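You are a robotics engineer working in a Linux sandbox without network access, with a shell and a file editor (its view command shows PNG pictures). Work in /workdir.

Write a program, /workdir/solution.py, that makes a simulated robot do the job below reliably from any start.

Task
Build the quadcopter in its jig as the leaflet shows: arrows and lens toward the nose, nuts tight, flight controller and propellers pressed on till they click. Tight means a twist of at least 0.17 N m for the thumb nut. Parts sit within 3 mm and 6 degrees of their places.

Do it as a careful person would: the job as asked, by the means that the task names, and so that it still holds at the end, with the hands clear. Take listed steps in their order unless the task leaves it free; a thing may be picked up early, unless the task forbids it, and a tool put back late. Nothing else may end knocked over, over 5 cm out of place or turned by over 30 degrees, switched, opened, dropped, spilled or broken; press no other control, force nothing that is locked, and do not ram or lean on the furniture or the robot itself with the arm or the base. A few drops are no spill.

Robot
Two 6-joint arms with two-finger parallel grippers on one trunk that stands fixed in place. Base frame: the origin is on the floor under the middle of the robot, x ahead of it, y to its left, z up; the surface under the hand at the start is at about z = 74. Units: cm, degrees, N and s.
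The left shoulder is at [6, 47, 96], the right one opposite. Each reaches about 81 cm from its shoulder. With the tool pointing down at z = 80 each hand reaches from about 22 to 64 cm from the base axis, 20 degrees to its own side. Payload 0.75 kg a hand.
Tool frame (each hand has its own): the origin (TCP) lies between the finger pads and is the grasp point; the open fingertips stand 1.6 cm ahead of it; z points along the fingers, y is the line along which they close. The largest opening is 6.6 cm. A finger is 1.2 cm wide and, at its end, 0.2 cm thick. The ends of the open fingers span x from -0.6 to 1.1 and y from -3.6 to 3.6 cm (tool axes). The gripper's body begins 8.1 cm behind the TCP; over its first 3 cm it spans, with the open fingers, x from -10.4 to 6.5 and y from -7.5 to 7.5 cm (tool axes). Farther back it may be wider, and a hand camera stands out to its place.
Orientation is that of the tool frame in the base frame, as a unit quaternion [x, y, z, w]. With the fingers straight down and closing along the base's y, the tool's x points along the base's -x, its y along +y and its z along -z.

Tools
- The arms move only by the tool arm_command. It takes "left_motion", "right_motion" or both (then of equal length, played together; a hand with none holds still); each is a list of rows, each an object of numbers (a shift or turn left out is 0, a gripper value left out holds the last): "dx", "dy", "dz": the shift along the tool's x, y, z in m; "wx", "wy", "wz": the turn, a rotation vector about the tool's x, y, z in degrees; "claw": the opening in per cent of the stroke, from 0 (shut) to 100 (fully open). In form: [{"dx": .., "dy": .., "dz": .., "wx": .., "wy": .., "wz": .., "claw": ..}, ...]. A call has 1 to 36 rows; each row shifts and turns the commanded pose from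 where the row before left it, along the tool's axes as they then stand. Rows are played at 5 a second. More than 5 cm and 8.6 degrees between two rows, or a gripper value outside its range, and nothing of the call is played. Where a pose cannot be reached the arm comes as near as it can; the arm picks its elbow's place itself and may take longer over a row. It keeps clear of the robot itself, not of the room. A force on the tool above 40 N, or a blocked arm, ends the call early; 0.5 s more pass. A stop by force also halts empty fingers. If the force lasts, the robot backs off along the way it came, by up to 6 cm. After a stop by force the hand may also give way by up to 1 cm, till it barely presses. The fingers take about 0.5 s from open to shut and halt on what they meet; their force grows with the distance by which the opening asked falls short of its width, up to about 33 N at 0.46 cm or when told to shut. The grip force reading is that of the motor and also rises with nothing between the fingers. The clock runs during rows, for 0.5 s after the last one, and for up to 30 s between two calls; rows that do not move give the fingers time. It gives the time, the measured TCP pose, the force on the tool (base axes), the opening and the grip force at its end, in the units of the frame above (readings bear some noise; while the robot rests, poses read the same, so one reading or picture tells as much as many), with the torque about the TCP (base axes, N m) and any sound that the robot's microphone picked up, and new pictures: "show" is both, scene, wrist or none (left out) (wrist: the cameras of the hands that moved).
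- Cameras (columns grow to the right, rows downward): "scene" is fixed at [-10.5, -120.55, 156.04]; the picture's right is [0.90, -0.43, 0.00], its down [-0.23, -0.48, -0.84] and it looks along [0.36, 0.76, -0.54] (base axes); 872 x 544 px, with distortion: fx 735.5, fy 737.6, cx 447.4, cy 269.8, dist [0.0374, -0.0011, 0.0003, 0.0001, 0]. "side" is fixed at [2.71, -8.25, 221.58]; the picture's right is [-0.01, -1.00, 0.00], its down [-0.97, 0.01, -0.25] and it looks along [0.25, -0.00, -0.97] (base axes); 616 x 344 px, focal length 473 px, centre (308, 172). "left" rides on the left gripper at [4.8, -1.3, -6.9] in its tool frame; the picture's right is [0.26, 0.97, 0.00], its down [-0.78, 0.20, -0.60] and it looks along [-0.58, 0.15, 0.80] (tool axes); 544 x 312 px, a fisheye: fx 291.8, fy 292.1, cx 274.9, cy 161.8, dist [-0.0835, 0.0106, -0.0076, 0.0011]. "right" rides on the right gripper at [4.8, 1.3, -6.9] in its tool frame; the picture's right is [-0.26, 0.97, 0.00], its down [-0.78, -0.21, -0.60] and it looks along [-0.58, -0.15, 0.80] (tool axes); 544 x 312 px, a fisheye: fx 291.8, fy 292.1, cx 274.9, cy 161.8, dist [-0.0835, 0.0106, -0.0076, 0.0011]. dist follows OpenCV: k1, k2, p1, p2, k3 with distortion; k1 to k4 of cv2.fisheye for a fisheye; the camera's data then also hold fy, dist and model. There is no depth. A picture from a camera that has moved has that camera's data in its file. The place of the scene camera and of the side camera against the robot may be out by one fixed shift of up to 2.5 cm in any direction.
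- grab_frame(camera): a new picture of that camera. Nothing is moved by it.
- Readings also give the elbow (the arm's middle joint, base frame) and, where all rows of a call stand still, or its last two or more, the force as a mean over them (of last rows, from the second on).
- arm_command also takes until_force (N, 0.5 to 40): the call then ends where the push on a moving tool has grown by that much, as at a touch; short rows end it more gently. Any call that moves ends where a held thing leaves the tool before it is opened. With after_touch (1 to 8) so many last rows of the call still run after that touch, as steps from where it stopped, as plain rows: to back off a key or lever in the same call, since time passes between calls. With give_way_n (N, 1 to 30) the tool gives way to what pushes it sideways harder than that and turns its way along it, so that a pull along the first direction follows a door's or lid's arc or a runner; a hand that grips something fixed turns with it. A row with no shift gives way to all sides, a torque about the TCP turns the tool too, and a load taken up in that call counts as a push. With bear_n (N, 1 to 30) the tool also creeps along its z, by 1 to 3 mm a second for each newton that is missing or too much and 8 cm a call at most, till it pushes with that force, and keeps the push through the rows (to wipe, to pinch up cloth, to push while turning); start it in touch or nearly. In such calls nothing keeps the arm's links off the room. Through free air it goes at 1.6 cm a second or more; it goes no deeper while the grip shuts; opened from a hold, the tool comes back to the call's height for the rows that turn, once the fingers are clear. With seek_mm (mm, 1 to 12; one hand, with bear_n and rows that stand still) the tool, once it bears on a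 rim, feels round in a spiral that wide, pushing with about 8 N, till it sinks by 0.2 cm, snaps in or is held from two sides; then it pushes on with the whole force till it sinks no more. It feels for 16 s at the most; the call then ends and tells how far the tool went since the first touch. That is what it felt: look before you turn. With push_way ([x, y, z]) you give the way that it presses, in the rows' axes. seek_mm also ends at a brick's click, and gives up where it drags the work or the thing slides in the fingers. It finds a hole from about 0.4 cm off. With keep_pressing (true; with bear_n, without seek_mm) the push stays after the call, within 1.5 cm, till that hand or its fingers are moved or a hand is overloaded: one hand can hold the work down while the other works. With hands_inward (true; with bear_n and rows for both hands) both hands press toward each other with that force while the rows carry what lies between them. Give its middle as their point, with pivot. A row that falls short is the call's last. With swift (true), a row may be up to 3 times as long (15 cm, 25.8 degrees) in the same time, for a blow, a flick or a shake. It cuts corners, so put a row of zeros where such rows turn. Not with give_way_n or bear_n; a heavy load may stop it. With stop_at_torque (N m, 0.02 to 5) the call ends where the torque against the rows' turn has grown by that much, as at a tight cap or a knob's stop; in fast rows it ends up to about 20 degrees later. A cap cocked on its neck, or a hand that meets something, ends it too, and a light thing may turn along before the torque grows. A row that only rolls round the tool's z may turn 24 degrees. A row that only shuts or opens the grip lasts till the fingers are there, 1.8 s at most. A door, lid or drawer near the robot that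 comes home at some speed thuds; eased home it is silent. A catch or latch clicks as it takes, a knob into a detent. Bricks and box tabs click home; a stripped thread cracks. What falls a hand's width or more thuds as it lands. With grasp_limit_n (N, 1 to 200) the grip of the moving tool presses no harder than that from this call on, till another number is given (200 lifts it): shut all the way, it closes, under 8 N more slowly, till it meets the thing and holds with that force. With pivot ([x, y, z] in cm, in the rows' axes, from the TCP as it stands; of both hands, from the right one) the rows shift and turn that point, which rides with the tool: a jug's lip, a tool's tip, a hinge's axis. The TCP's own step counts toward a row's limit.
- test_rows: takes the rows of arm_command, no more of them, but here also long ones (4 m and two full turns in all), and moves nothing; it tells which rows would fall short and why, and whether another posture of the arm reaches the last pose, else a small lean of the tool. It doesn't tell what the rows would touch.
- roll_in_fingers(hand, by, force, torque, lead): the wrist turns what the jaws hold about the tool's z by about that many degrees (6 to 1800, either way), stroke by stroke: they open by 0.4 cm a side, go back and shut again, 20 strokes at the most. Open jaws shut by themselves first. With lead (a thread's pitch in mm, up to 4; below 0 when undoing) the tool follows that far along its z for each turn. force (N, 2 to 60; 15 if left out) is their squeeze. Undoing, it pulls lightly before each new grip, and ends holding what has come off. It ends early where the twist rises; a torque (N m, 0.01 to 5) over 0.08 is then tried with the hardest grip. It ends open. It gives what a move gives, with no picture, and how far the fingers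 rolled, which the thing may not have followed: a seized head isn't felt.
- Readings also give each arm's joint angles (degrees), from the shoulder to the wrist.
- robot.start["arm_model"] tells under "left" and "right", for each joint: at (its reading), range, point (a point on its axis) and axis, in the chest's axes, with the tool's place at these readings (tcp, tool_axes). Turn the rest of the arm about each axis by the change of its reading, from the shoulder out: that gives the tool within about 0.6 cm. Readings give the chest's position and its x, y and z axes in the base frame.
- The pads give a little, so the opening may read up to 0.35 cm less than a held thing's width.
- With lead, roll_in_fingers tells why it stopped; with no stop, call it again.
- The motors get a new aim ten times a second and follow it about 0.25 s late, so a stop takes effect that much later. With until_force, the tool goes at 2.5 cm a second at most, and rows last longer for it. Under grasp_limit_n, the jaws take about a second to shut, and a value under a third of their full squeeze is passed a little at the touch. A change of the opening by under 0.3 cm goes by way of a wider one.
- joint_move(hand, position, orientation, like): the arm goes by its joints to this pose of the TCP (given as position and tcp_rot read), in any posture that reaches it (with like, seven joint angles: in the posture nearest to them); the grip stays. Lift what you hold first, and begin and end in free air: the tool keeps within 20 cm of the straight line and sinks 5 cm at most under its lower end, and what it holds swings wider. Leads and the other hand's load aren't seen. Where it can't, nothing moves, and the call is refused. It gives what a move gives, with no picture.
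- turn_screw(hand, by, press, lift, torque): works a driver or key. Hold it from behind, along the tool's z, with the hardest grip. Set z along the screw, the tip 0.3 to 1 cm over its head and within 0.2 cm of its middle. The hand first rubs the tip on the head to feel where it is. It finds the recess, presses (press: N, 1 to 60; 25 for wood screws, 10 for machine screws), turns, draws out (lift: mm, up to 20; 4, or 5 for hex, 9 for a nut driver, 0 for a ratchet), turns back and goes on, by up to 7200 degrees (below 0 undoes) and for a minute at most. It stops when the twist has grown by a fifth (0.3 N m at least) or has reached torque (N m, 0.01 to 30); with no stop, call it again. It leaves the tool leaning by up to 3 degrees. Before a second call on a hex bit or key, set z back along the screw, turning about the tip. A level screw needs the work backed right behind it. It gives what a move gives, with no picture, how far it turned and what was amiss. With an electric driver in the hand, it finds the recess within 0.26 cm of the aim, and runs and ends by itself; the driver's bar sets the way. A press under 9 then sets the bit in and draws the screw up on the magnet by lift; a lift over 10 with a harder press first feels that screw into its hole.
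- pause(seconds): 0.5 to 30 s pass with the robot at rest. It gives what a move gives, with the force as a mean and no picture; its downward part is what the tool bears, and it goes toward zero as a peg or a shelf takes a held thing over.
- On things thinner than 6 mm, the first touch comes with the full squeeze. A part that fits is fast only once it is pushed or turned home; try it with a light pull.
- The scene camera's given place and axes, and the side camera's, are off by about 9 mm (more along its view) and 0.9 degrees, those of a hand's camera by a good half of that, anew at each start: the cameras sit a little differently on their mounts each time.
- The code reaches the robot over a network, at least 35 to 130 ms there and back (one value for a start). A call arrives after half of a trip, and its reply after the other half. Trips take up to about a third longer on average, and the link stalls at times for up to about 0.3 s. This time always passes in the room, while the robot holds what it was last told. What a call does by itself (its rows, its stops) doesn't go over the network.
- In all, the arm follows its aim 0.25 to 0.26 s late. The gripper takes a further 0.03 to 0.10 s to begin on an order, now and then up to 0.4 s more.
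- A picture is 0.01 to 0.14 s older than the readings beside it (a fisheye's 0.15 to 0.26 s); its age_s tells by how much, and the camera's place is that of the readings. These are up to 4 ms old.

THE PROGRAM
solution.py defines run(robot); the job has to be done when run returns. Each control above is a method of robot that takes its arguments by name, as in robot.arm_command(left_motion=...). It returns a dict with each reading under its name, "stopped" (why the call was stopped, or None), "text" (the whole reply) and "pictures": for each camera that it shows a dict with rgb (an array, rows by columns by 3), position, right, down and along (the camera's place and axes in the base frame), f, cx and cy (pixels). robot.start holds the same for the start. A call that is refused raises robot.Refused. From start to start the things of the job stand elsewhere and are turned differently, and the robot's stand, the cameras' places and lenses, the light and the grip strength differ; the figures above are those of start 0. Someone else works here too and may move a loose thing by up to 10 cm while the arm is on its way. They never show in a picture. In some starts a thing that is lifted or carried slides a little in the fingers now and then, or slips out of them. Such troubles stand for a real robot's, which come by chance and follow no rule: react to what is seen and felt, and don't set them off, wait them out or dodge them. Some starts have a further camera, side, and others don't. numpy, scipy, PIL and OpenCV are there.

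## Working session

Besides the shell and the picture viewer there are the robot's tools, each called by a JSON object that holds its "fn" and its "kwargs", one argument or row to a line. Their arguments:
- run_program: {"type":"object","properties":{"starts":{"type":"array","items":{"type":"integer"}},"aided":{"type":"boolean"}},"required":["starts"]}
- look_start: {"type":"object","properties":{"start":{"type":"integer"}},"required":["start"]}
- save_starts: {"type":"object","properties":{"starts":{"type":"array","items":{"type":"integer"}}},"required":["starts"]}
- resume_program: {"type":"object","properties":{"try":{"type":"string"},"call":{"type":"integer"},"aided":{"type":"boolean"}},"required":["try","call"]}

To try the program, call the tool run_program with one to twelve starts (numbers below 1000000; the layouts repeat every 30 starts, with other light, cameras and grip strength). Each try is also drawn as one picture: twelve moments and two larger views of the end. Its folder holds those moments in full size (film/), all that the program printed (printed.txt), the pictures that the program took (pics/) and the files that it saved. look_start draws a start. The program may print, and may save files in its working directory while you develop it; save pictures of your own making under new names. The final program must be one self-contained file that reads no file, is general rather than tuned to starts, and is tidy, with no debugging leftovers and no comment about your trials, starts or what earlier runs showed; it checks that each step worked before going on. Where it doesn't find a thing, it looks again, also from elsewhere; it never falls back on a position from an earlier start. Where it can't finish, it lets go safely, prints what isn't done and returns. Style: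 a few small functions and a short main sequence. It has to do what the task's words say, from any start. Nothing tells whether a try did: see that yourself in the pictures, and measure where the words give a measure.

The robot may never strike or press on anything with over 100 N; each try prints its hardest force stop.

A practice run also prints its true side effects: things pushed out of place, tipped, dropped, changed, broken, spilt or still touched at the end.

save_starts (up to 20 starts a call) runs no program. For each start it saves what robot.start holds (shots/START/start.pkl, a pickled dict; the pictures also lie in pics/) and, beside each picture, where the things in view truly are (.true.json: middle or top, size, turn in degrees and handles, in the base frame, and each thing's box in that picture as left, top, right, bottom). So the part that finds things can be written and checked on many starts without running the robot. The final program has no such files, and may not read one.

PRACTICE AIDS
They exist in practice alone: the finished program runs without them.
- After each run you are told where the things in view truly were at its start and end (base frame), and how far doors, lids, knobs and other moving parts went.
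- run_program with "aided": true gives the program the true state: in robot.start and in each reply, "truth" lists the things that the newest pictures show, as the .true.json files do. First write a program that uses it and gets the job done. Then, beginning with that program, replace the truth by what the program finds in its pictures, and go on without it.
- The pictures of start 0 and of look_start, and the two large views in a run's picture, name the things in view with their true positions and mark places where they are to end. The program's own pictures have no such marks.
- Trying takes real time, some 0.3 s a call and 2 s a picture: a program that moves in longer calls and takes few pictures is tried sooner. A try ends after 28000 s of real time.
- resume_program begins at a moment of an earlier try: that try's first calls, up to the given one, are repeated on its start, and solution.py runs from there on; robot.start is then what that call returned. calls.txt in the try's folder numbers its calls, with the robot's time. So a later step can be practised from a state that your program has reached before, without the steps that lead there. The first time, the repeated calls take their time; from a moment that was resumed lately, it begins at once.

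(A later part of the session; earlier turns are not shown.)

```bash
cd /workdir && cat src/a_head.py src/b_solids.py src/e_arm.py
```

```text
"""Builds the quadcopter in its jig, guided by the two hand cameras.

Lengths are in cm, angles in degrees, poses are 4 x 4 matrices. Every part has a 3-D model whose
edges are fitted to the pictures: on the table to grasp it, in the fingers to know how it is held,
and on the jig to check that it sits. The jig, fitted in the same way, tells where the hand truly is.
"""
import itertools
from functools import lru_cache

import cv2
import numpy as np
from scipy.optimize import least_squares
from scipy.spatial import ConvexHull
from scipy.spatial.transform import Rotation

inv, norm = np.linalg.inv, np.linalg.norm


class Unfinished(Exception):
    """The job can't go on."""


# ---------------------------------------------------------------- poses

def rot(axis, degrees):
    c, s = np.cos(np.radians(degrees)), np.sin(np.radians(degrees))
    j, k = {'x': (1, 2), 'y': (2, 0), 'z': (0, 1)}[axis]
    R = np.eye(3)
    R[j, j], R[j, k], R[k, j], R[k, k] = c, -s, s, c
    return R


def pose(position=(0, 0, 0), R=np.eye(3)):
    T = np.eye(4)
    T[:3, :3], T[:3, 3] = R, position
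    return T


def flat(x, y, z, yaw=0.0):
    return pose((x, y, z), rot('z', yaw))


def lifted(T, height):
    return pose((0, 0, height)) @ T


def move(T, points):
    return np.asarray(points, float) @ T[:3, :3].T + T[:3, 3]


def from_vector(v):
    """The pose that shifts by v[:3] and turns by the rotation vector v[3:]."""
    return pose(v[:3], cv2.Rodrigues(np.radians(np.asarray(v[3:], float)))[0])


def to_vector(T):
    return np.r_[T[:3, 3], Rotation.from_matrix(T[:3, :3]).as_rotvec(degrees=True)]


def blend(A, B, share):
    return A @ from_vector(to_vector(inv(A) @ B) * share)


def yaw_of(T):
    return np.degrees(np.arctan2(T[1, 0], T[0, 0]))


def tilt_of(T):
    return np.degrees(np.arccos(np.clip(abs(T[2, 2]), 0, 1)))


def wrapped(degrees, period=360):
    return (degrees + period / 2) % period - period / 2


def unit(v):
    return v / (norm(v, axis=-1, keepdims=True) + 1e-12)


# ---------------------------------------------------------------- models of the things

TABLE = 74.0
EDGE_WEIGHT = 0.5
COLOURS = dict(  # red, green, blue and shine
    table=(135, 180, 158, 0), board=(205, 200, 188, 0), orange=(228, 115, 45, 0.1), disc=(172, 174, 186, 0.2),
    navy=(52, 60, 84, 0.05), carbon=(72, 72, 74, 0.15), seat=(135, 150, 195, 0.05), steel=(165, 165, 160, 0.25),
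    black=(25, 26, 26, 0.1), red=(140, 35, 35, 0.2), brass=(160, 125, 50, 0.35), white=(225, 225, 220, 0),
    blue=(50, 100, 190, 0.05), pcb=(35, 66, 48, 0.17), yellow=(200, 160, 40, 0.05), silver=(175, 178, 182, 0.2),
    anodised=(205, 100, 25, 0.32))


class Solid:
    """The convex hull of some points, in one colour."""

    def __init__(self, points, colour):
        self.points, self.paint, self.colour = np.asarray(points, float), colour, COLOURS[colour]
        hull = ConvexHull(self.points)
        self.planes = np.unique(hull.equations.round(7), axis=0)
        face, corner = np.nonzero(hull.neighbors > np.arange(len(hull.neighbors))[:, None])
        normals = np.stack([hull.equations[face, :3], hull.equations[hull.neighbors[face, corner], :3]], 1)
        real = (normals[:, 0] * normals[:, 1]).sum(1) < 0.9999
        self.edges = hull.simplices[face[:, None], (corner[:, None] + (1, 2)) % 3][real]
        self.normals, self.faces = normals[real], hull.simplices


class Model:
    def __init__(self, *solids):
        self.solids = solids
        self.ends = np.concatenate([s.points[s.edges] for s in solids])
        self.normals = np.concatenate([s.normals for s in solids])
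        self.sharp = (self.normals[:, 0] * self.normals[:, 1]).sum(1) < 0.5
        self.owner = np.concatenate([np.full(len(s.edges), i) for i, s in enumerate(solids)])
        self.centres = np.array([(s.points.min(0) + s.points.max(0)) / 2 for s in solids])
        self.radii = np.array([norm(s.points - c, axis=1).max() for s, c in zip(solids, self.centres)])
        self.low, self.high = self.ends.min((0, 1)), self.ends.max((0, 1))


def prism(corners, z0, z1, colour):
    return Solid([(x, y, z) for z in (z0, z1) for x, y in corners], colour)


def box(x0, x1, y0, y1, z0, z1, colour):
    return prism([(x0, y0), (x1, y0), (x1, y1), (x0, y1)], z0, z1, colour)


def lathe(rings, colour, x=0.0, y=0.0, T=np.eye(4), sides=24):
    """A round solid from its (radius, height) rings."""
    angles = np.arange(sides) * 2 * np.pi / sides
    mean = 2 / (1 + np.sinc(1 / sides))
    return Solid(move(T, [(x + mean * r * np.cos(a), y + mean * r * np.sin(a), z) for r, z in rings for a in angles]), colour)


def cylinder(r, z0, z1, colour, x=0.0, y=0.0, **options):
    return lathe([(r, z0), (r, z1)], colour, x, y, **options)


def spot(r, z, colour, x=0.0, y=0.0):
    return cylinder(r, z - 0.01, z + 0.005, colour, x, y)


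def arrow(z, tip, neck, tail, head, shaft):
    return [prism([(tip, 0), (neck, head), (neck, -head)], z - 0.01, z + 0.005, 'white'),
            box(neck - 0.01, tail, -shaft, shaft, z - 0.01, z + 0.005, 'white')]


# The jig's x points away from its nose. A part's origin is the middle of its underside
# (of a motor arm: its hole for the post), and its x is the jig's once it is mounted.
CORNERS = ((1, 1), (1, -1), (-1, 1), (-1, -1))
BOARD, DECK, POST, POST_TOP, MOTOR = 0.8, 2.05, 2.6, 6.4, 9.05


def jig_model():
    solids = [box(-11.75, 11.75, -11.75, 11.75, 0, BOARD, 'board'), box(-7.47, 4.66, -4.05, 4.05, BOARD, 1.6, 'navy'),
              box(-6.8, 4.0, -3.4, 3.4, 1.5, DECK, 'carbon')]
    solids += [box(*wall, DECK, 3.1, 'seat') for wall in (
        (-6.56, -6.34, -1.56, 1.56), (-4.09, -3.87, -1.56, 1.56), (-6.56, -3.87, -1.56, -1.34), (-6.56, -3.87, 1.34, 1.56))]
    for a, b in CORNERS:
        solids += [spot(1.9, BOARD, 'disc' if a == b else 'orange', 9 * a, 9 * b),
                   cylinder(0.24, DECK, POST_TOP, 'steel', POST * a, POST * b, sides=10)]
    return Model(*solids)


def arm_model(colour):
    return Model(box(-2.52, MOTOR, -0.7, 0.7, 0, 0.42, 'carbon'), box(2.76, 5.25, -0.55, 0.55, 0.42, 0.8, colour),
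                 cylinder(1.52, 0, 0.42, 'carbon', MOTOR), cylinder(1.0, -1.25, 0, 'black', MOTOR),
                 cylinder(1.37, 0.42, 1.02, 'black', MOTOR), cylinder(1.37, 1.02, 2.27, colour, MOTOR),
                 cylinder(0.24, 2.27, 3.4, 'steel', MOTOR, sides=10),
                 spot(0.27, 0.42, 'black'), spot(0.23, 0.42, 'black', -1.85))


def propeller_model(colour, handed):
    stations = ((0.6, 0.39, 0.97, -0.4, 0.51), (1.4, 0.65, 1.0, -0.5, 0.44), (2.4, 0.94, 1.01, -0.65, 0.45),
                (3.4, 0.96, 0.96, -0.66, 0.49), (4.4, 0.8, 0.88, -0.6, 0.56), (5.4, 0.5, 0.81, -0.53, 0.63),
                (6.3, -0.05, 0.72, -0.25, 0.7))
    blades = [Solid([(way * x, way * handed * y, z + dz) for x, *edges in pair for y, z in (edges[:2], edges[2:])
                     for dz in (-0.03, 0.03)], colour) for way in (1, -1) for pair in itertools.pairwise(stations)]
    return Model(lathe([(0.79, 0), (0.79, 1.33), (0.67, 1.6), (0.4, 1.78), (0.1, 1.85)], colour), *blades)


def leaflet_model():
    face = [(x + back, y, z) for x, z in ((0, 0), (12.5, 26.9)) for y in (-21, 21) for back in (0, 0.3)]
    return Model(Solid(face, 'white'))


@lru_cache(maxsize=64)
def fingers_model(opening):
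    """Both fingers in the tool's frame."""
    wedge = [(0.88, 0, 1.63), (-0.08, 0, 1.67), (0.88, 0.1, 1.6), (-0.08, 0.1, 1.63), (2.11, 0.5, -3.93),
             (1.8, 2.42, -3.38), (-2.6, 0.33, -6.5), (-2.2, 2.3, -4.6), (2.1, 0.7, -7.5)]
    knuckle = [(1.6 + 1.1 * np.cos(a), y, -5.2 + 1.55 * np.sin(a)) for a in np.arange(10) * np.pi / 5 for y in (0.65, 2.55)]
    knuckle += [(x, y, -8.5) for x in (-2, 1.2) for y in (0.5, 3.2)]
    return Model(*(Solid([(x, side * (y + opening / 2), z) for x, y, z in points], 'black')
                   for side in (1, -1) for points in (wedge, knuckle)))


MODELS = {
    'jig': jig_model(),
    'leaflet': leaflet_model(),
    'rack': Model(box(-1.78, 1.78, -10.5, 10.5, 0, 0.5, 'board')),
    'rail': Model(box(-11.45, 11.45, -1.17, 1.17, 0, 0.45, 'board'), box(-10.45, 10.45, -0.5, 0.5, 0.45, 1.3, 'board')),
    'orange arm': arm_model('anodised'),
    'silver arm': arm_model('silver'),
    'power board': Model(box(-3.4, 3.4, -3.4, 3.4, 0, 0.2, 'carbon'), box(-1.85, 1.85, -1.85, 1.85, 0.2, 1.1, 'pcb'),
                         *arrow(1.1, -1.46, -0.7, 0.01, 0.63, 0.22), box(0.72, 1.07, -0.78, 0.78, 1.1, 1.54, 'board'),
                         box(3.3, 5.2, -0.75, 0.75, 0.25, 1.0, 'yellow')),
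    'flight controller': Model(box(-1.8, 1.8, -1.8, 1.8, 0, 1.2, 'blue'), *arrow(1.2, -1.17, 0, 1.1, 0.97, 0.35)),
    'camera': Model(box(-1, 1, -1.2, 1.2, 0, 2.8, 'red'), cylinder(0.75, 1, 2, 'black', T=pose((0, 0, 1.9), rot('y', -90)))),
    'spacer': Model(cylinder(0.64, 0, 2.6, 'red'), spot(0.27, 2.6, 'black')),
    'top plate': Model(box(-3.4, 3.4, -3.4, 3.4, 0, 0.2, 'carbon'), lathe([(1.24, 0.2), (1.24, 1.15), (1.06, 1.33)], 'white')),
    'nut': Model(cylinder(1.08, 0, 1.25, 'brass'), spot(0.27, 1.25, 'black')),
    'orange propeller': propeller_model('orange', 1),
    'white propeller': propeller_model('white', -1),
}



# ---------------------------------------------------------------- the arms

SHOULDERS = {'left': np.array([6.0, 47, 96]), 'right': np.array([6.0, -47, 96])}
READING_SIGNS = {'left': np.array([-1, 1, 1, -1, 1, -1]), 'right': np.ones(6)}
LIMITS = np.array([[-110, -60, 30, -130, 10, -170], [110, 66, 160, 130, 120, 170]])
# An arm's errors: the joints' offsets, their give under weight and the camera's mount.
ERROR_DOUBT = np.r_[[4.0] * 6, 0, [0.3] * 4, 0, [0.5] * 6] + 1e-3
SAG = np.array([0, -1.42, -1.1, -1.0, -1.0, 0])
FRICTION, LOADED_FRICTION = np.array([0.27, 0.1, 0.15, 0.1, 0.12, 0.22]), np.array([0, 0.78, 0.45, 0, 0, 0])
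OPEN = 6.6


def chain(side, q):
    """The tool's pose, and a point and the axis of each joint."""
    turret = rot('z', q[0])
    upper = turret @ rot('y', q[1])
    fore = upper @ rot('y', q[2] - 90)
    rolled = fore @ rot('x', q[3])
    hand = rolled @ rot('y', q[4])
    shoulder = SHOULDERS[side]
    elbow = shoulder + upper @ (6, 0, 30)
    wrist = elbow + 30 * fore[:, 0]
    return (pose(wrist + 20 * hand[:, 0], hand @ rot('x', q[5]) @ rot('y', 90)),
            np.array([shoulder, shoulder, elbow, wrist, wrist, wrist]),
            np.array([turret[:, 2], turret[:, 1], turret[:, 1], fore[:, 0], rolled[:, 1], hand[:, 0]]))


def forward(side, q):
    return chain(side, q)[0]


def backward(side, T):
    """The joint angles for a pose of the tool, or None beyond reach."""
    x, y, z = wrist = T[:3, 3] - 20 * T[:3, 2] - SHOULDERS[side]
    reach, upper, crank = norm(wrist), np.hypot(6, 30), np.degrees(np.arctan2(6, 30))
    if not 5 < reach < upper + 30:
        return None
    turn = np.degrees(np.arctan2(y, x))
    lean = np.degrees(np.arctan2(np.hypot(x, y), z) - np.arccos((upper ** 2 + reach ** 2 - 900) / (2 * upper * reach))) - crank
    bend = np.degrees(np.arccos((reach ** 2 - upper ** 2 - 900) / (60 * upper))) + crank
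    M = (rot('z', turn) @ rot('y', lean + bend - 90)).T @ T[:3, :3] @ rot('y', -90)
    return np.r_[turn, lean, bend, np.degrees([np.arctan2(M[1, 0], -M[2, 0]), np.arccos(np.clip(M[0, 0], -1, 1)),
                                               np.arctan2(M[0, 1], M[0, 2])])]


def jacobian(side, q, point):
    """How a point of the tool shifts and turns with each degree of each joint, in base axes."""
    _, origins, axes = chain(side, q)
    return np.r_[np.radians(np.cross(axes, point - origins).T), axes.T]


def levers(side, q):
    """The lever that the hand's weight has on each joint; about 1 for the outstretched arm."""
    return -jacobian(side, q, move(forward(side, q), (0, 0, -10)))[2]


def true_joints(side, raw, errors):
    return raw + errors[:6] + errors[6:12] * levers(side, raw)


class Hand:
    """One arm. raw is what its motors read, aim what they were told and q where the joints truly are."""

    def __init__(self, robot, side):
        self.robot, self.side = robot, side
        self.errors, self.sightings, self.heading, self.gain = np.zeros(18), [], np.zeros(6), 1.0
        self.parked, self.load, self.held = False, None, None
        self.read(robot.start)
        self.aim = self.raw
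        self.mount = inv(forward(side, self.raw)) @ View(robot.start['pictures'][side]).T

    def read(self, reply):
        side = self.side
        raw = np.delete(reply[f'{side}_joint angles'], 2) * READING_SIGNS[side]
        told, T = pose(reply[f'{side}_position'], Rotation.from_quat(reply[f'{side}_tcp_rot']).as_matrix()), forward(side, raw)
        miss = np.r_[told[:3, 3] - T[:3, 3], to_vector(told @ inv(T))[3:]]
        weight = np.array([8, 8, 8, 1, 1, 1])
        J = jacobian(side, raw, T[:3, 3]) * weight[:, None]
        self.raw = raw + np.linalg.solve(J.T @ J + np.eye(6), J.T @ (miss * weight))
        self.opening, self.reply = reply[f'{side}_width'], reply
        return reply

    @property
    def q(self):
        return true_joints(self.side, self.raw, self.errors)

    @property
    def T(self):
        return self.pose(self.q)

    @property
    def camera(self):
        """The camera's pose in the tool's frame."""
        return self.mount @ from_vector(self.errors[12:])

    def pose(self, q):
        return forward(self.side, q)

    def camera_at(self, raw):
        return self.pose(true_joints(self.side, raw, self.errors)) @ self.camera

    def to_raw(self, q):
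        return q - self.errors[:6] - self.errors[6:12] * levers(self.side, q - self.errors[:6])

    def reach(self, T):
        q = backward(self.side, T)
        if q is not None and ((q - self.errors[:6] > LIMITS[0]) & (q - self.errors[:6] < LIMITS[1])).all():
            return q

    def lead(self, q, heading):
        """How far the aim must lie ahead of joints that move this way, against weight and friction."""
        lever = levers(self.side, q)
        return SAG * lever + heading * (FRICTION + LOADED_FRICTION * abs(lever))

    def play(self, aims, opening=None, rest=0, **options):
        """Leads the motors through some aims, in rows as long as the robot allows."""
        poses, start = [forward(self.side, self.aim)], self.aim
        for aim in aims:
            length = to_vector(inv(poses[-1]) @ forward(self.side, aim))
            count = int(max(norm(length[:3]) / 4.5, norm(length[3:]) / 8, abs(aim - start).max() / 8)) + 1
            while True:
                part = [forward(self.side, q) for q in np.linspace(start, aim, count + 1)]
                steps = np.array([to_vector(inv(a) @ b) for a, b in itertools.pairwise(part)])
                if norm(steps[:, :3], axis=1).max() < 4.9 and norm(steps[:, 3:], axis=1).max() < 8.5:
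                    break
                count += 1
            poses, start = poses + part[1:], aim
        poses += poses[-1:] * max(rest, len(poses) == 1)
        steps = [to_vector(inv(a) @ b) / (100, 100, 100, 1, 1, 1) for a, b in itertools.pairwise(poses)]
        rows = [dict(zip(('dx', 'dy', 'dz', 'wx', 'wy', 'wz'), step.round(7).tolist())) for step in steps]
        if opening is not None:
            rows[0]['claw'] = float(np.clip(100 * opening / OPEN, 0, 100))
        self.aim = start
        for first in range(0, len(rows), 36):
            self.read(self.robot.arm_command(**{f'{self.side}_motion': rows[first:first + 36]}, **options))
            if self.reply['stopped']:
                self.aim = self.raw + self.lead(self.q, 0)
                break
        return self.reply

    def follow(self, path, **options):
        """Moves the true joints along a path."""
        aims, last = [], self.q
        for q in path:
            self.heading = np.where(abs(q - last) > 0.02, np.sign(q - last), self.heading)
            aims.append(self.to_raw(q) + self.lead(q, self.heading))
            last = q
        return self.play(aims, **options)

    def line(self, goal, step=1.0, **options):
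        """Moves the tool straight to a pose, by about one step a row."""
        start = self.T
        way = to_vector(inv(start) @ goal)
        count = int(max(norm(way[:3]), norm(way[3:]) / 4) / step) + 1
        path = [backward(self.side, blend(start, goal, (k + 1) / count)) for k in range(count)]
        return self.follow([q for q in path if q is not None], **options)

    def fingers(self, opening, **options):
        return self.play([], opening=opening, rest=2, **options)

    def anchor(self):
        """Tells the aim anew as a pose in the base frame, since rows only ever add to it."""
        T = forward(self.side, self.aim)
        self.read(self.robot.joint_move(hand=self.side, position=T[:3, 3].tolist(),
                                        orientation=Rotation.from_matrix(T[:3, :3]).as_quat().tolist(),
                                        like=np.insert(self.aim * READING_SIGNS[self.side], 2, 0).tolist()))

    def look(self):
        self.play([], rest=1, show='wrist')
        view = View(self.reply['pictures'][self.side], self.gain)
        view.T, view.hand, view.raw, self.gain = self.camera_at(self.raw), self, self.raw, view.gain
        view.hide(fingers_model(round(self.opening, 1)), inv(self.camera), 3 if self.errors.any() else 14)
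        return view
```

```bash
cd /workdir && cat src/c_vision.py src/d_map.py
```

```text
# ---------------------------------------------------------------- fitting models to pictures

class View:
    """A hand camera's picture; T is the best knowledge of the camera's pose."""

    def __init__(self, picture, gain=1.0):
        self.gain = white_balance(picture['rgb'], gain)
        self.rgb = picture['rgb'] * np.float32(self.gain)
        self.mask = np.zeros(self.rgb.shape[:2], np.uint8)
        self.focal = np.array([picture['f'], picture['fy']])
        self.centre = np.array([picture['cx'], picture['cy']])
        self.dist = np.r_[picture['dist'][::-1], 1.0]
        axes = np.array([picture['right'], picture['down'], picture['along']]).T
        self.T = pose(picture['position'], Rotation.from_matrix(axes).as_matrix())

    def project(self, points):
        """Pixels of points given in the camera's frame."""
        off_axis = np.hypot(points[..., 0], points[..., 1]) + 1e-9
        angle = np.minimum(np.arctan2(off_axis, points[..., 2]), 1.35)
        scale = angle * np.polyval(self.dist, angle ** 2) / off_axis
        return points[..., :2] * scale[..., None] * self.focal + self.centre

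    def pixels(self, points):
        return self.project(move(inv(self.T), points))

    def rays(self, pixels):
        """Unit rays through pixels, in the camera's frame."""
        plane = (np.asarray(pixels, float) - self.centre) / self.focal
        angles = np.linspace(0, 1.3, 400)
        angle = np.interp(norm(plane, axis=-1), angles * np.polyval(self.dist, angles ** 2), angles)[..., None]
        return np.concatenate([unit(plane) * np.sin(angle), np.cos(angle)], -1)

    def on_level(self, pixels, z):
        rays = self.rays(pixels) @ self.T[:3, :3].T
        return self.T[:3, 3] + rays * (z - self.T[2, 3]) / np.minimum(rays[..., 2:], -1e-3)

    def inside(self, pixels, margin=4):
        height, width = self.rgb.shape[:2]
        u, v = pixels[..., 0], pixels[..., 1]
        in_lens = norm((pixels - self.centre) / self.focal, axis=-1) < 0.93
        return in_lens & (u > margin) & (u < width - 1 - margin) & (v > margin) & (v < height - 1 - margin)

    def hide(self, model, T, margin=2):
        """Masks what a model, given in the camera's frame, covers."""
        mask = np.zeros_like(self.mask)
        for solid in model.solids:
            corners = move(T, solid.points[solid.faces])
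            rings = np.concatenate([np.linspace(corners[:, k - 1], corners[:, k], 6, axis=1) for k in range(3)], 1)
            for ring in np.rint(self.project(rings)).astype(np.int32, order='C'):
                cv2.fillPoly(mask, [ring], 1)
        self.mask = cv2.dilate(mask, cv2.getStructuringElement(cv2.MORPH_ELLIPSE, (2 * margin + 1,) * 2))

    def sees(self, pixels):
        u, v = (np.clip(np.rint(pixels[..., k]), 0, self.mask.shape[1 - k] - 1).astype(int) for k in (0, 1))
        return self.inside(pixels) & (self.mask[v, u] == 0)

    def colours(self, pixels):
        pixels = pixels.astype(np.float32)
        return cv2.remap(self.rgb, pixels[..., 0], pixels[..., 1], cv2.INTER_LINEAR,
                         borderMode=cv2.BORDER_REPLICATE)


def white_balance(rgb, default):
    """The gains that give the green table its standard colour."""
    pixels = rgb[::3, ::3].reshape(-1, 3).astype(float)
    red, green, blue = (pixels * default).T
    table = pixels[(green > 1.12 * red) & (green > 0.98 * blue) & (green > 70) & (pixels.max(1) < 250)]
    if len(table) < 500:
        return default
    low, high = np.percentile(table[:, 1], (40, 90))
    return COLOURS['table'][:3] / np.median(table[(table[:, 1] >= low) & (table[:, 1] <= high)], axis=0)


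def cast(eye, rays, bodies):
    """What rays from the eye meet first: distance, body, solid and the colour to expect."""
    with np.errstate(divide='ignore'):
        depth = np.where(rays[:, 2] < 0, (TABLE - eye[2]) / rays[:, 2], 1e6) + 3.0
    owner = np.full((len(rays), 2), -1)
    colour = np.tile(np.array(COLOURS['table'], np.float32), (len(rays), 1))
    for b, (model, T) in enumerate(bodies):
        origin, ways = move(inv(T), eye), rays @ T[:3, :3]
        offsets = model.centres - origin
        along = ways @ offsets.T
        near = (offsets ** 2).sum(1) - np.maximum(along, 0) ** 2 < model.radii ** 2
        for s in np.flatnonzero(near.any(0)):
            solid, ids = model.solids[s], np.flatnonzero(near[:, s])
            slope = ways[ids] @ solid.planes[:, :3].T + 1e-12
            t = -(solid.planes[:, :3] @ origin + solid.planes[:, 3]) / slope
            entries = np.where(slope < 0, t, -1e9)
            entry = entries.max(1)
            hit = (entry < np.where(slope > 0, t, 1e9).min(1)) & (entry > 0) & (entry < depth[ids])
            upward = solid.planes[entries[hit].argmax(1), :3] @ T[2, :3]
            ids = ids[hit]
            depth[ids], owner[ids] = entry[hit], (b, s)
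            colour[ids] = solid.colour
            colour[ids, :3] *= 0.65 + 0.35 * np.maximum(upward, 0)[:, None]
    return depth, owner, colour


class Outline:
    """Points on the visible edges of some bodies, with the colours expected on both sides."""

    def __init__(self, view, bodies, others=(), spacing=3.0):
        eye = view.T[:3, 3]
        found = [self.sample(view, model, T, b, spacing) for b, (model, T) in enumerate(bodies)]
        points, tangents, owner, edge, share = (np.concatenate(a) for a in zip(*found))
        distance = norm(points - eye, axis=1)
        aside = unit(np.cross(tangents, points - eye)) * (1.8 * distance / view.focal[0])[:, None]
        rays = unit(np.concatenate([points + aside, points - aside]) - eye)
        depth, met, colour = (a.reshape(2, len(points), *a.shape[1:]) for a in cast(eye, rays, [*bodies, *others]))
        own = (met == owner).all(2)
        keep = own.any(0) & (own | (depth > distance * 0.985 - 0.05)).all(0)
        keep &= norm(tone(colour[0, :, :3]) - tone(colour[1, :, :3]), axis=1) > 0.09
        pixels = view.pixels(points)
        along = unit(view.pixels(points + 0.01 * tangents) - pixels)
        normals = along[:, ::-1] * (1, -1)
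        normals *= np.sign(((view.pixels(points + aside) - pixels) * normals).sum(1))[:, None]
        self.view, self.points, self.pixels, self.normals = view, points[keep], pixels[keep], normals[keep]
        self.sides, self.owner, self.edge, self.share = colour[:, keep], owner[keep], edge[keep], share[keep]
        self.crease = own.all(0)[keep]

    @staticmethod
    def sample(view, model, T, body, spacing):
        eye = move(inv(T), view.T[:3, 3])
        facing = np.einsum('efk,ek->ef', model.normals, eye - model.ends[:, 0]) > 0
        edges = np.flatnonzero((facing[:, 0] != facing[:, 1]) | (facing.all(1) & model.sharp))
        ends = move(T, model.ends[edges])
        rays = unit(ends - view.T[:3, 3])
        lengths = np.r_[0, np.cumsum(norm(rays[:, 0] - rays[:, 1], axis=1) * view.focal[0])]
        where = np.interp(np.arange(spacing / 2, lengths[-1], spacing), lengths, np.arange(len(lengths)))
        index, share = where.astype(int), where % 1
        way = ends[index, 1] - ends[index, 0]
        points = ends[index, 0] + share[:, None] * way
        keep = view.sees(view.pixels(points))
        edges = edges[index[keep]]
        owner = np.c_[np.full(len(edges), body), model.owner[edges]]
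        return points[keep], unit(way[keep]), owner, edges, share[keep]

    def profiles(self, reach):
        """How well the picture shows the expected edge at each half pixel across it, and its slope."""
        offsets = np.arange(-reach - 2.5, reach + 2.6, 0.5)
        line = self.pixels[:, None] + offsets[:, None] * self.normals[:, None]
        along = self.normals[:, None, ::-1] * (1, -1)
        seen = sum(self.view.colours(line + k * along) for k in (-1, 0, 1)) / 3
        slope = norm(seen[:, 7:-3] - seen[:, 3:-7], axis=2)
        sharp = np.minimum(1.3 * slope / (norm(seen[:, 10:] - seen[:, :-10], axis=2) + 6), 1)
        shade = tone(seen)
        first, second = shade[:, 9:-1], shade[:, 1:-9]
        expected = [under_light(colour[:, None], side) for colour, side in zip(self.sides, (seen[:, 9:-1], seen[:, 1:-9]))]
        step = np.where(self.crease[:, None, None], np.float32([0.2, 0, 0]) * np.sign(
            self.sides[0, :, :1] - self.sides[1, :, :1])[:, None], expected[0] - expected[1])
        change = np.maximum(((first - second) * unit(step)).sum(2), 0)
        agree = change / (norm(first - second, axis=2) + 0.01)
        strength = np.tanh(change / (0.3 * norm(step, axis=2) + 0.05))
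        like = np.exp(-(((first - expected[0]) ** 2).sum(2) + ((second - expected[1]) ** 2).sum(2)) / 0.2)
        score = sharp * agree ** 2 * strength * (0.2 + 0.8 * like) * self.view.sees(line[:, 5:-5])
        return offsets[5:-5], score, slope

    def matches(self, reach):
        """For each point the offset to its edge in the picture, and how good that edge is."""
        offsets, score, slope = self.profiles(reach)
        peak = (slope[:, 1:-1] >= slope[:, :-2]) & (slope[:, 1:-1] > slope[:, 2:])
        rank = score[:, 1:-1] * peak * np.exp(-0.7 * (offsets[1:-1] / reach) ** 2)
        n, best = np.arange(len(rank)), rank.argmax(1) + 1
        before, at, after = slope[n, best - 1], slope[n, best], slope[n, best + 1]
        shift = np.clip(0.25 * (before - after) / np.minimum(before - 2 * at + after, -1e-6), -0.25, 0.25)
        return offsets[best] + shift, score[n, best] * peak[n, best - 1]

    def jacobian(self, frame):
        """Pixels across each edge for each cm and degree that the bodies move in this frame."""
        local = move(inv(frame), self.points)
        steps = np.eye(6) * 0.01
        moved = np.array([self.view.pixels(move(frame @ from_vector(step), local)) for step in steps])
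        return np.einsum('jnk,nk->nj', moved - self.pixels, self.normals) / 0.01


def tone(rgb):
    """Colours as brightness and two tints; brightness counts little, as it changes with the light."""
    return np.log(rgb + 25) @ np.array([[0.17, 0.707, -0.408], [0.17, -0.707, -0.408], [0.17, 0, 0.816]], np.float32)


def under_light(colour, seen):
    """The tone nearest to a seen colour that a colour (with its shine) may take in shade or glare."""
    colour, shine = colour[..., :3], colour[..., 3]
    glare = np.clip(seen.min(-1) - 1.05 * colour.min(-1), 0, 500 * shine)
    expected = tone(np.minimum(colour + glare[..., None], 255))
    expected[..., 0] += np.clip(tone(seen)[..., 0] - expected[..., 0], -0.16 - shine / 2, 0.04 + shine / 3)
    return expected


class Fit:
    """Fits bodies that move together with a frame; spread is the doubt about that frame's pose."""

    def __init__(self, view, bodies, frame, spread, others=(), reach=10, spacing=3.0):
        self.view, self.others, self.spacing = view, others, spacing
        self.bodies = [(model, inv(frame) @ T) for model, T in bodies]
        self.start = self.T = frame
        spread = np.asarray(spread, float)
        self.prior = np.diag(spread ** -2.0) if spread.ndim == 1 else inv(spread)
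        self.information, self.score, self.count = np.zeros((6, 6)), 0.0, 0
        if reach > 4:
            self.search(reach)
        for reach in (4, 2.5, 2):
            self.refine(reach)

    def outline(self):
        return Outline(self.view, [(model, self.T @ T) for model, T in self.bodies], self.others, self.spacing)

    def search(self, reach):
        """Tries many poses at once and narrows down on the best."""
        outline = self.outline()
        if len(outline.points) < 8:
            return
        pick = slice(None, None, len(outline.points) // 300 + 1)
        score, J = outline.profiles(reach)[1][pick].astype(np.float32), outline.jacobian(self.T)[pick]
        doubt = inv(self.prior + J.T @ J / len(J) / reach ** 2)
        random, best, n = np.random.default_rng(0), np.zeros((1, 6)), np.arange(len(J))
        for scale, blur in ((1.0, 4.0), (0.4, 3.0), (0.2, 2.0), (0.1, 1.0)):
            smooth = cv2.GaussianBlur(score, (0, 1), blur) * blur ** 0.5
            smooth[:, [0, -1]] = 0
            tries = best[random.integers(len(best), size=1500)]
            tries = np.r_[best, tries + scale * random.multivariate_normal(np.zeros(6), doubt, 1500)]
            index = np.clip(np.rint(2 * (tries @ J.T + reach)), 0, 4 * reach).astype(int)
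            merit = smooth[n, index].mean(1) - 0.004 * np.einsum('ti,ij,tj->t', tries, self.prior, tries)
            best = tries[np.argsort(-merit)[:12]]
        self.T = self.T @ from_vector(best[0])

    def refine(self, reach):
        outline = self.outline()
        self.count = len(outline.points)
        if self.count < 8:
            self.score = 0.0
            return
        (offset, quality), J = outline.matches(reach), outline.jacobian(self.T)
        drift, step = to_vector(inv(self.start) @ self.T), np.zeros(6)
        for width in np.array([0.6, 0.45, 0.3, 0.3, 0.3]) * reach:
            weight = quality / (1 + ((offset - J @ step) / width) ** 2) ** 2
            self.information = (J.T * weight) @ J * EDGE_WEIGHT
            step = np.linalg.solve(self.information + self.prior,
                                   (J.T * weight) @ offset * EDGE_WEIGHT - self.prior @ drift)
        self.T = self.T @ from_vector(step)
        self.agreement = (quality > 0.2) * np.exp(-0.5 * (offset - J @ step) ** 2)
        self.score, self.last = float(self.agreement.mean()), outline

    @property
    def doubt(self):
        return inv(self.information + self.prior)


# ---------------------------------------------------------------- finding things on the table

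CLASSES = dict(table=('table',), dark=('carbon', 'black', 'navy'), board=('board',), white=('white',),
               grey=('silver', 'disc', 'steel'), red=('red',), orange=('orange', 'anodised'), brass=('brass', 'yellow'),
               blue=('blue', 'seat'), pcb=('pcb',))
CLASS_OF = {paint: i for i, paints in enumerate(CLASSES.values()) for paint in paints}
BARE = CLASS_OF['table']
CELL, CORNER, CELLS = 0.2, np.array([14.0, -76.0]), (390, 750)
LAYERS = np.array([0.3, 1.1, 2.0, 3.0])


def cells_of(points):
    index = np.rint((points[..., :2] - CORNER) / CELL).astype(int)
    return np.clip(index[..., 0], 0, CELLS[0] - 1), np.clip(index[..., 1], 0, CELLS[1] - 1)


@lru_cache
def cell_centres():
    return np.moveaxis(np.indices(CELLS), 0, -1) * CELL + CORNER


@lru_cache
def class_table():
    """How well each colour, in 64 steps a channel, fits each class in shade, light or glare."""
    seen = tone(np.moveaxis(np.indices((64, 64, 64)), 0, -1).astype(np.float32) * 4 + 2)
    misfit = np.full((64, 64, 64, len(CLASSES)), np.inf, np.float32)
    for paint, c in CLASS_OF.items():
        *colour, shine = COLOURS[paint]
        for light, glare in [*zip((0.45, 0.6, 0.72, 0.85, 1, 1.12), [0] * 6), *zip([1] * 4, (100, 200, 350, 500))]:
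            expected = tone(np.minimum(light * np.float32(colour) + glare * shine, 255).astype(np.float32))
            rare = 0.012 * (1 - light) ** 2 + 2e-5 * glare * (shine > 0)
            misfit[..., c] = np.minimum(misfit[..., c], ((seen - expected) ** 2 * (0.5, 1, 1)).sum(-1) + rare)
    return np.exp((misfit.min(-1, keepdims=True) - misfit) / 0.004)


def classes_of(rgb):
    return class_table()[tuple(np.moveaxis(np.minimum(rgb, 255).astype(int) // 4, -1, 0))]


def from_above(model, T, grid):
    """Height and solid of a model's top over the points of a grid; the solid is -1 beside it."""
    height, which = np.full(len(grid), -np.inf), np.full(len(grid), -1)
    for s, solid in enumerate(model.solids):
        corners = move(T, solid.points)[:, :2]
        ids = np.flatnonzero(((grid >= corners.min(0)) & (grid <= corners.max(0))).all(1))
        planes = solid.planes @ inv(T)
        rise = np.where(abs(planes[:, 2]) < 1e-6, 1e-6, planes[:, 2])
        z = -(grid[ids] @ planes[:, :2].T + planes[:, 3]) / rise
        top = np.where(rise > 0, z, np.inf).min(1)
        hit = (top >= np.where(rise < 0, z, -np.inf).max(1)) & (top > height[ids])
        height[ids[hit]], which[ids[hit]] = top[hit], s
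    return height, which


def plan_of(model, T):
    """The height of a model's top above the table, and its solid, in each cell."""
    height, which = from_above(model, T, cell_centres().reshape(-1, 2))
    return np.maximum(height - TABLE, 0).reshape(CELLS), which.reshape(CELLS)


def pattern(model, rest):
    """What a resting model looks like from above: for each colour class its points and layers."""
    corners = move(rest, model.ends.reshape(-1, 3))[:, :2]
    step = max(0.2, np.sqrt(np.ptp(corners, axis=0).prod()) / 30)
    axes = [np.arange(low - 2 - 2 * step, high + 2 + 2 * step, step) for low, high in zip(corners.min(0), corners.max(0))]
    grid = np.stack(np.meshgrid(*axes, indexing='ij'), -1)
    height, which = (a.reshape(grid.shape[:2]) for a in from_above(model, rest, grid.reshape(-1, 2)))
    classes = np.array([CLASS_OF[solid.paint] for solid in model.solids] + [-1])[which]
    layer = abs(np.maximum(height, 0)[..., None] - LAYERS).argmin(-1)
    low = (which >= 0) & (height < 3.5)
    away = cv2.distanceTransform((~low).astype(np.uint8), cv2.DIST_L2, 3) * step
    areas = {int(c): (classes == c) & low for c in np.unique(classes[low])}
    areas = {c: area for c, area in areas.items() if area.sum() * step ** 2 > 0.7}
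    areas[BARE] = (which < 0) & (away > 0.6) & (away < 0.9 + step)
    return {c: (grid[area][::area.sum() // 70 + 1], layer[area][::area.sum() // 70 + 1]) for c, area in areas.items()}


def sight(view, points):
    """The pixels of some points, and how much this picture tells about each."""
    distance, pixels = norm(points - view.T[:3, 3], axis=-1), view.pixels(points)
    steep = (view.T[2, 3] - points[..., 2]) / distance
    return pixels, steep ** 4 * (30 / np.maximum(distance, 20)) ** 2 * (view.sees(pixels) & (steep > 0.4))


class Mosaic:
    """The share of pictures that show each colour class at each cell and at a few heights."""

    def __init__(self, views):
        self.shares = np.zeros((len(LAYERS), *CELLS, len(CLASSES)), np.float32)
        self.ground, total = np.zeros(CELLS), np.zeros((len(LAYERS), *CELLS, 1), np.float32)
        for view in views:
            classes = classes_of(view.rgb)
            for k, z in enumerate(LAYERS):
                pixels, weight = sight(view, np.dstack([cell_centres(), np.full(CELLS, TABLE + z)]).astype(np.float32))
                i, j = np.nonzero(weight)
                u, v = np.rint(pixels[i, j]).astype(int).T
                self.shares[k, i, j] += classes[v, u] * weight[i, j, None]
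                total[k, i, j, 0] += weight[i, j]
        self.shares /= total + 1e-6

    def explain(self, model, T):
        """Counts what a known thing shows of itself as bare ground."""
        height, which = plan_of(model, T)
        own = classes_of(np.array([solid.colour[:3] for solid in model.solids]))[which[which >= 0]]
        shares = self.shares[:, which >= 0]
        bare = np.maximum(shares[..., BARE], 0.8 * (shares * own).max(-1))
        self.shares[:, which >= 0] = shares * (1 - 0.7 * own ** 0.5)
        self.shares[:, which >= 0, BARE] = bare
        self.ground = np.maximum(self.ground, height)

    def search(self, model, rest, yaws, allowed, count, step=1):
        """The best places for a model, as (score, pose)."""
        def match(places, turn, stride):
            shares = [self.shares[layer[::stride], *cells_of(places[:, None] + (points[::stride] - anchor) @ turn.T), c]
                      for c, (points, layer) in areas.items()]
            return np.exp(np.mean([np.log(0.85 * share + 0.15).mean(1) + 0.3 * np.log(share.mean(1) + 0.02) for share in shares], axis=0))

        areas = pattern(model, rest)
        key = min((c for c in areas if c != BARE), key=lambda c: (self.shares[1, ..., c] * allowed).sum())
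        anchor = areas[key][0][norm(areas[key][0] - areas[key][0].mean(0), axis=1).argmin()]
        near = self.shares[..., key].max(0) * allowed > 0.25
        near[np.arange(CELLS[0]) % step > 0] = near[:, np.arange(CELLS[1]) % step > 0] = False
        found, best, cells = [], [], cell_centres()[near]
        for yaw in yaws:
            turn = rot('z', yaw)[:2, :2]
            places = cells[np.argsort(-match(cells, turn, 7))[:4000 // len(yaws) + 100]]
            found += [(score, place, yaw) for score, place in zip(match(places, turn, 1), places) if score > 0.2]
        apart = max(1.6, 0.3 * (model.high - model.low).max())
        found.sort(key=lambda item: -item[0])
        while found and len(best) < count:
            score, place, yaw = found[0]
            best.append((float(score), flat(*place - rot('z', yaw)[:2, :2] @ anchor, TABLE, yaw) @ rest))
            found = [item for item in found if abs(item[1] - place).max() > apart or abs(wrapped(item[2] - yaw)) > 120]
        return best
```

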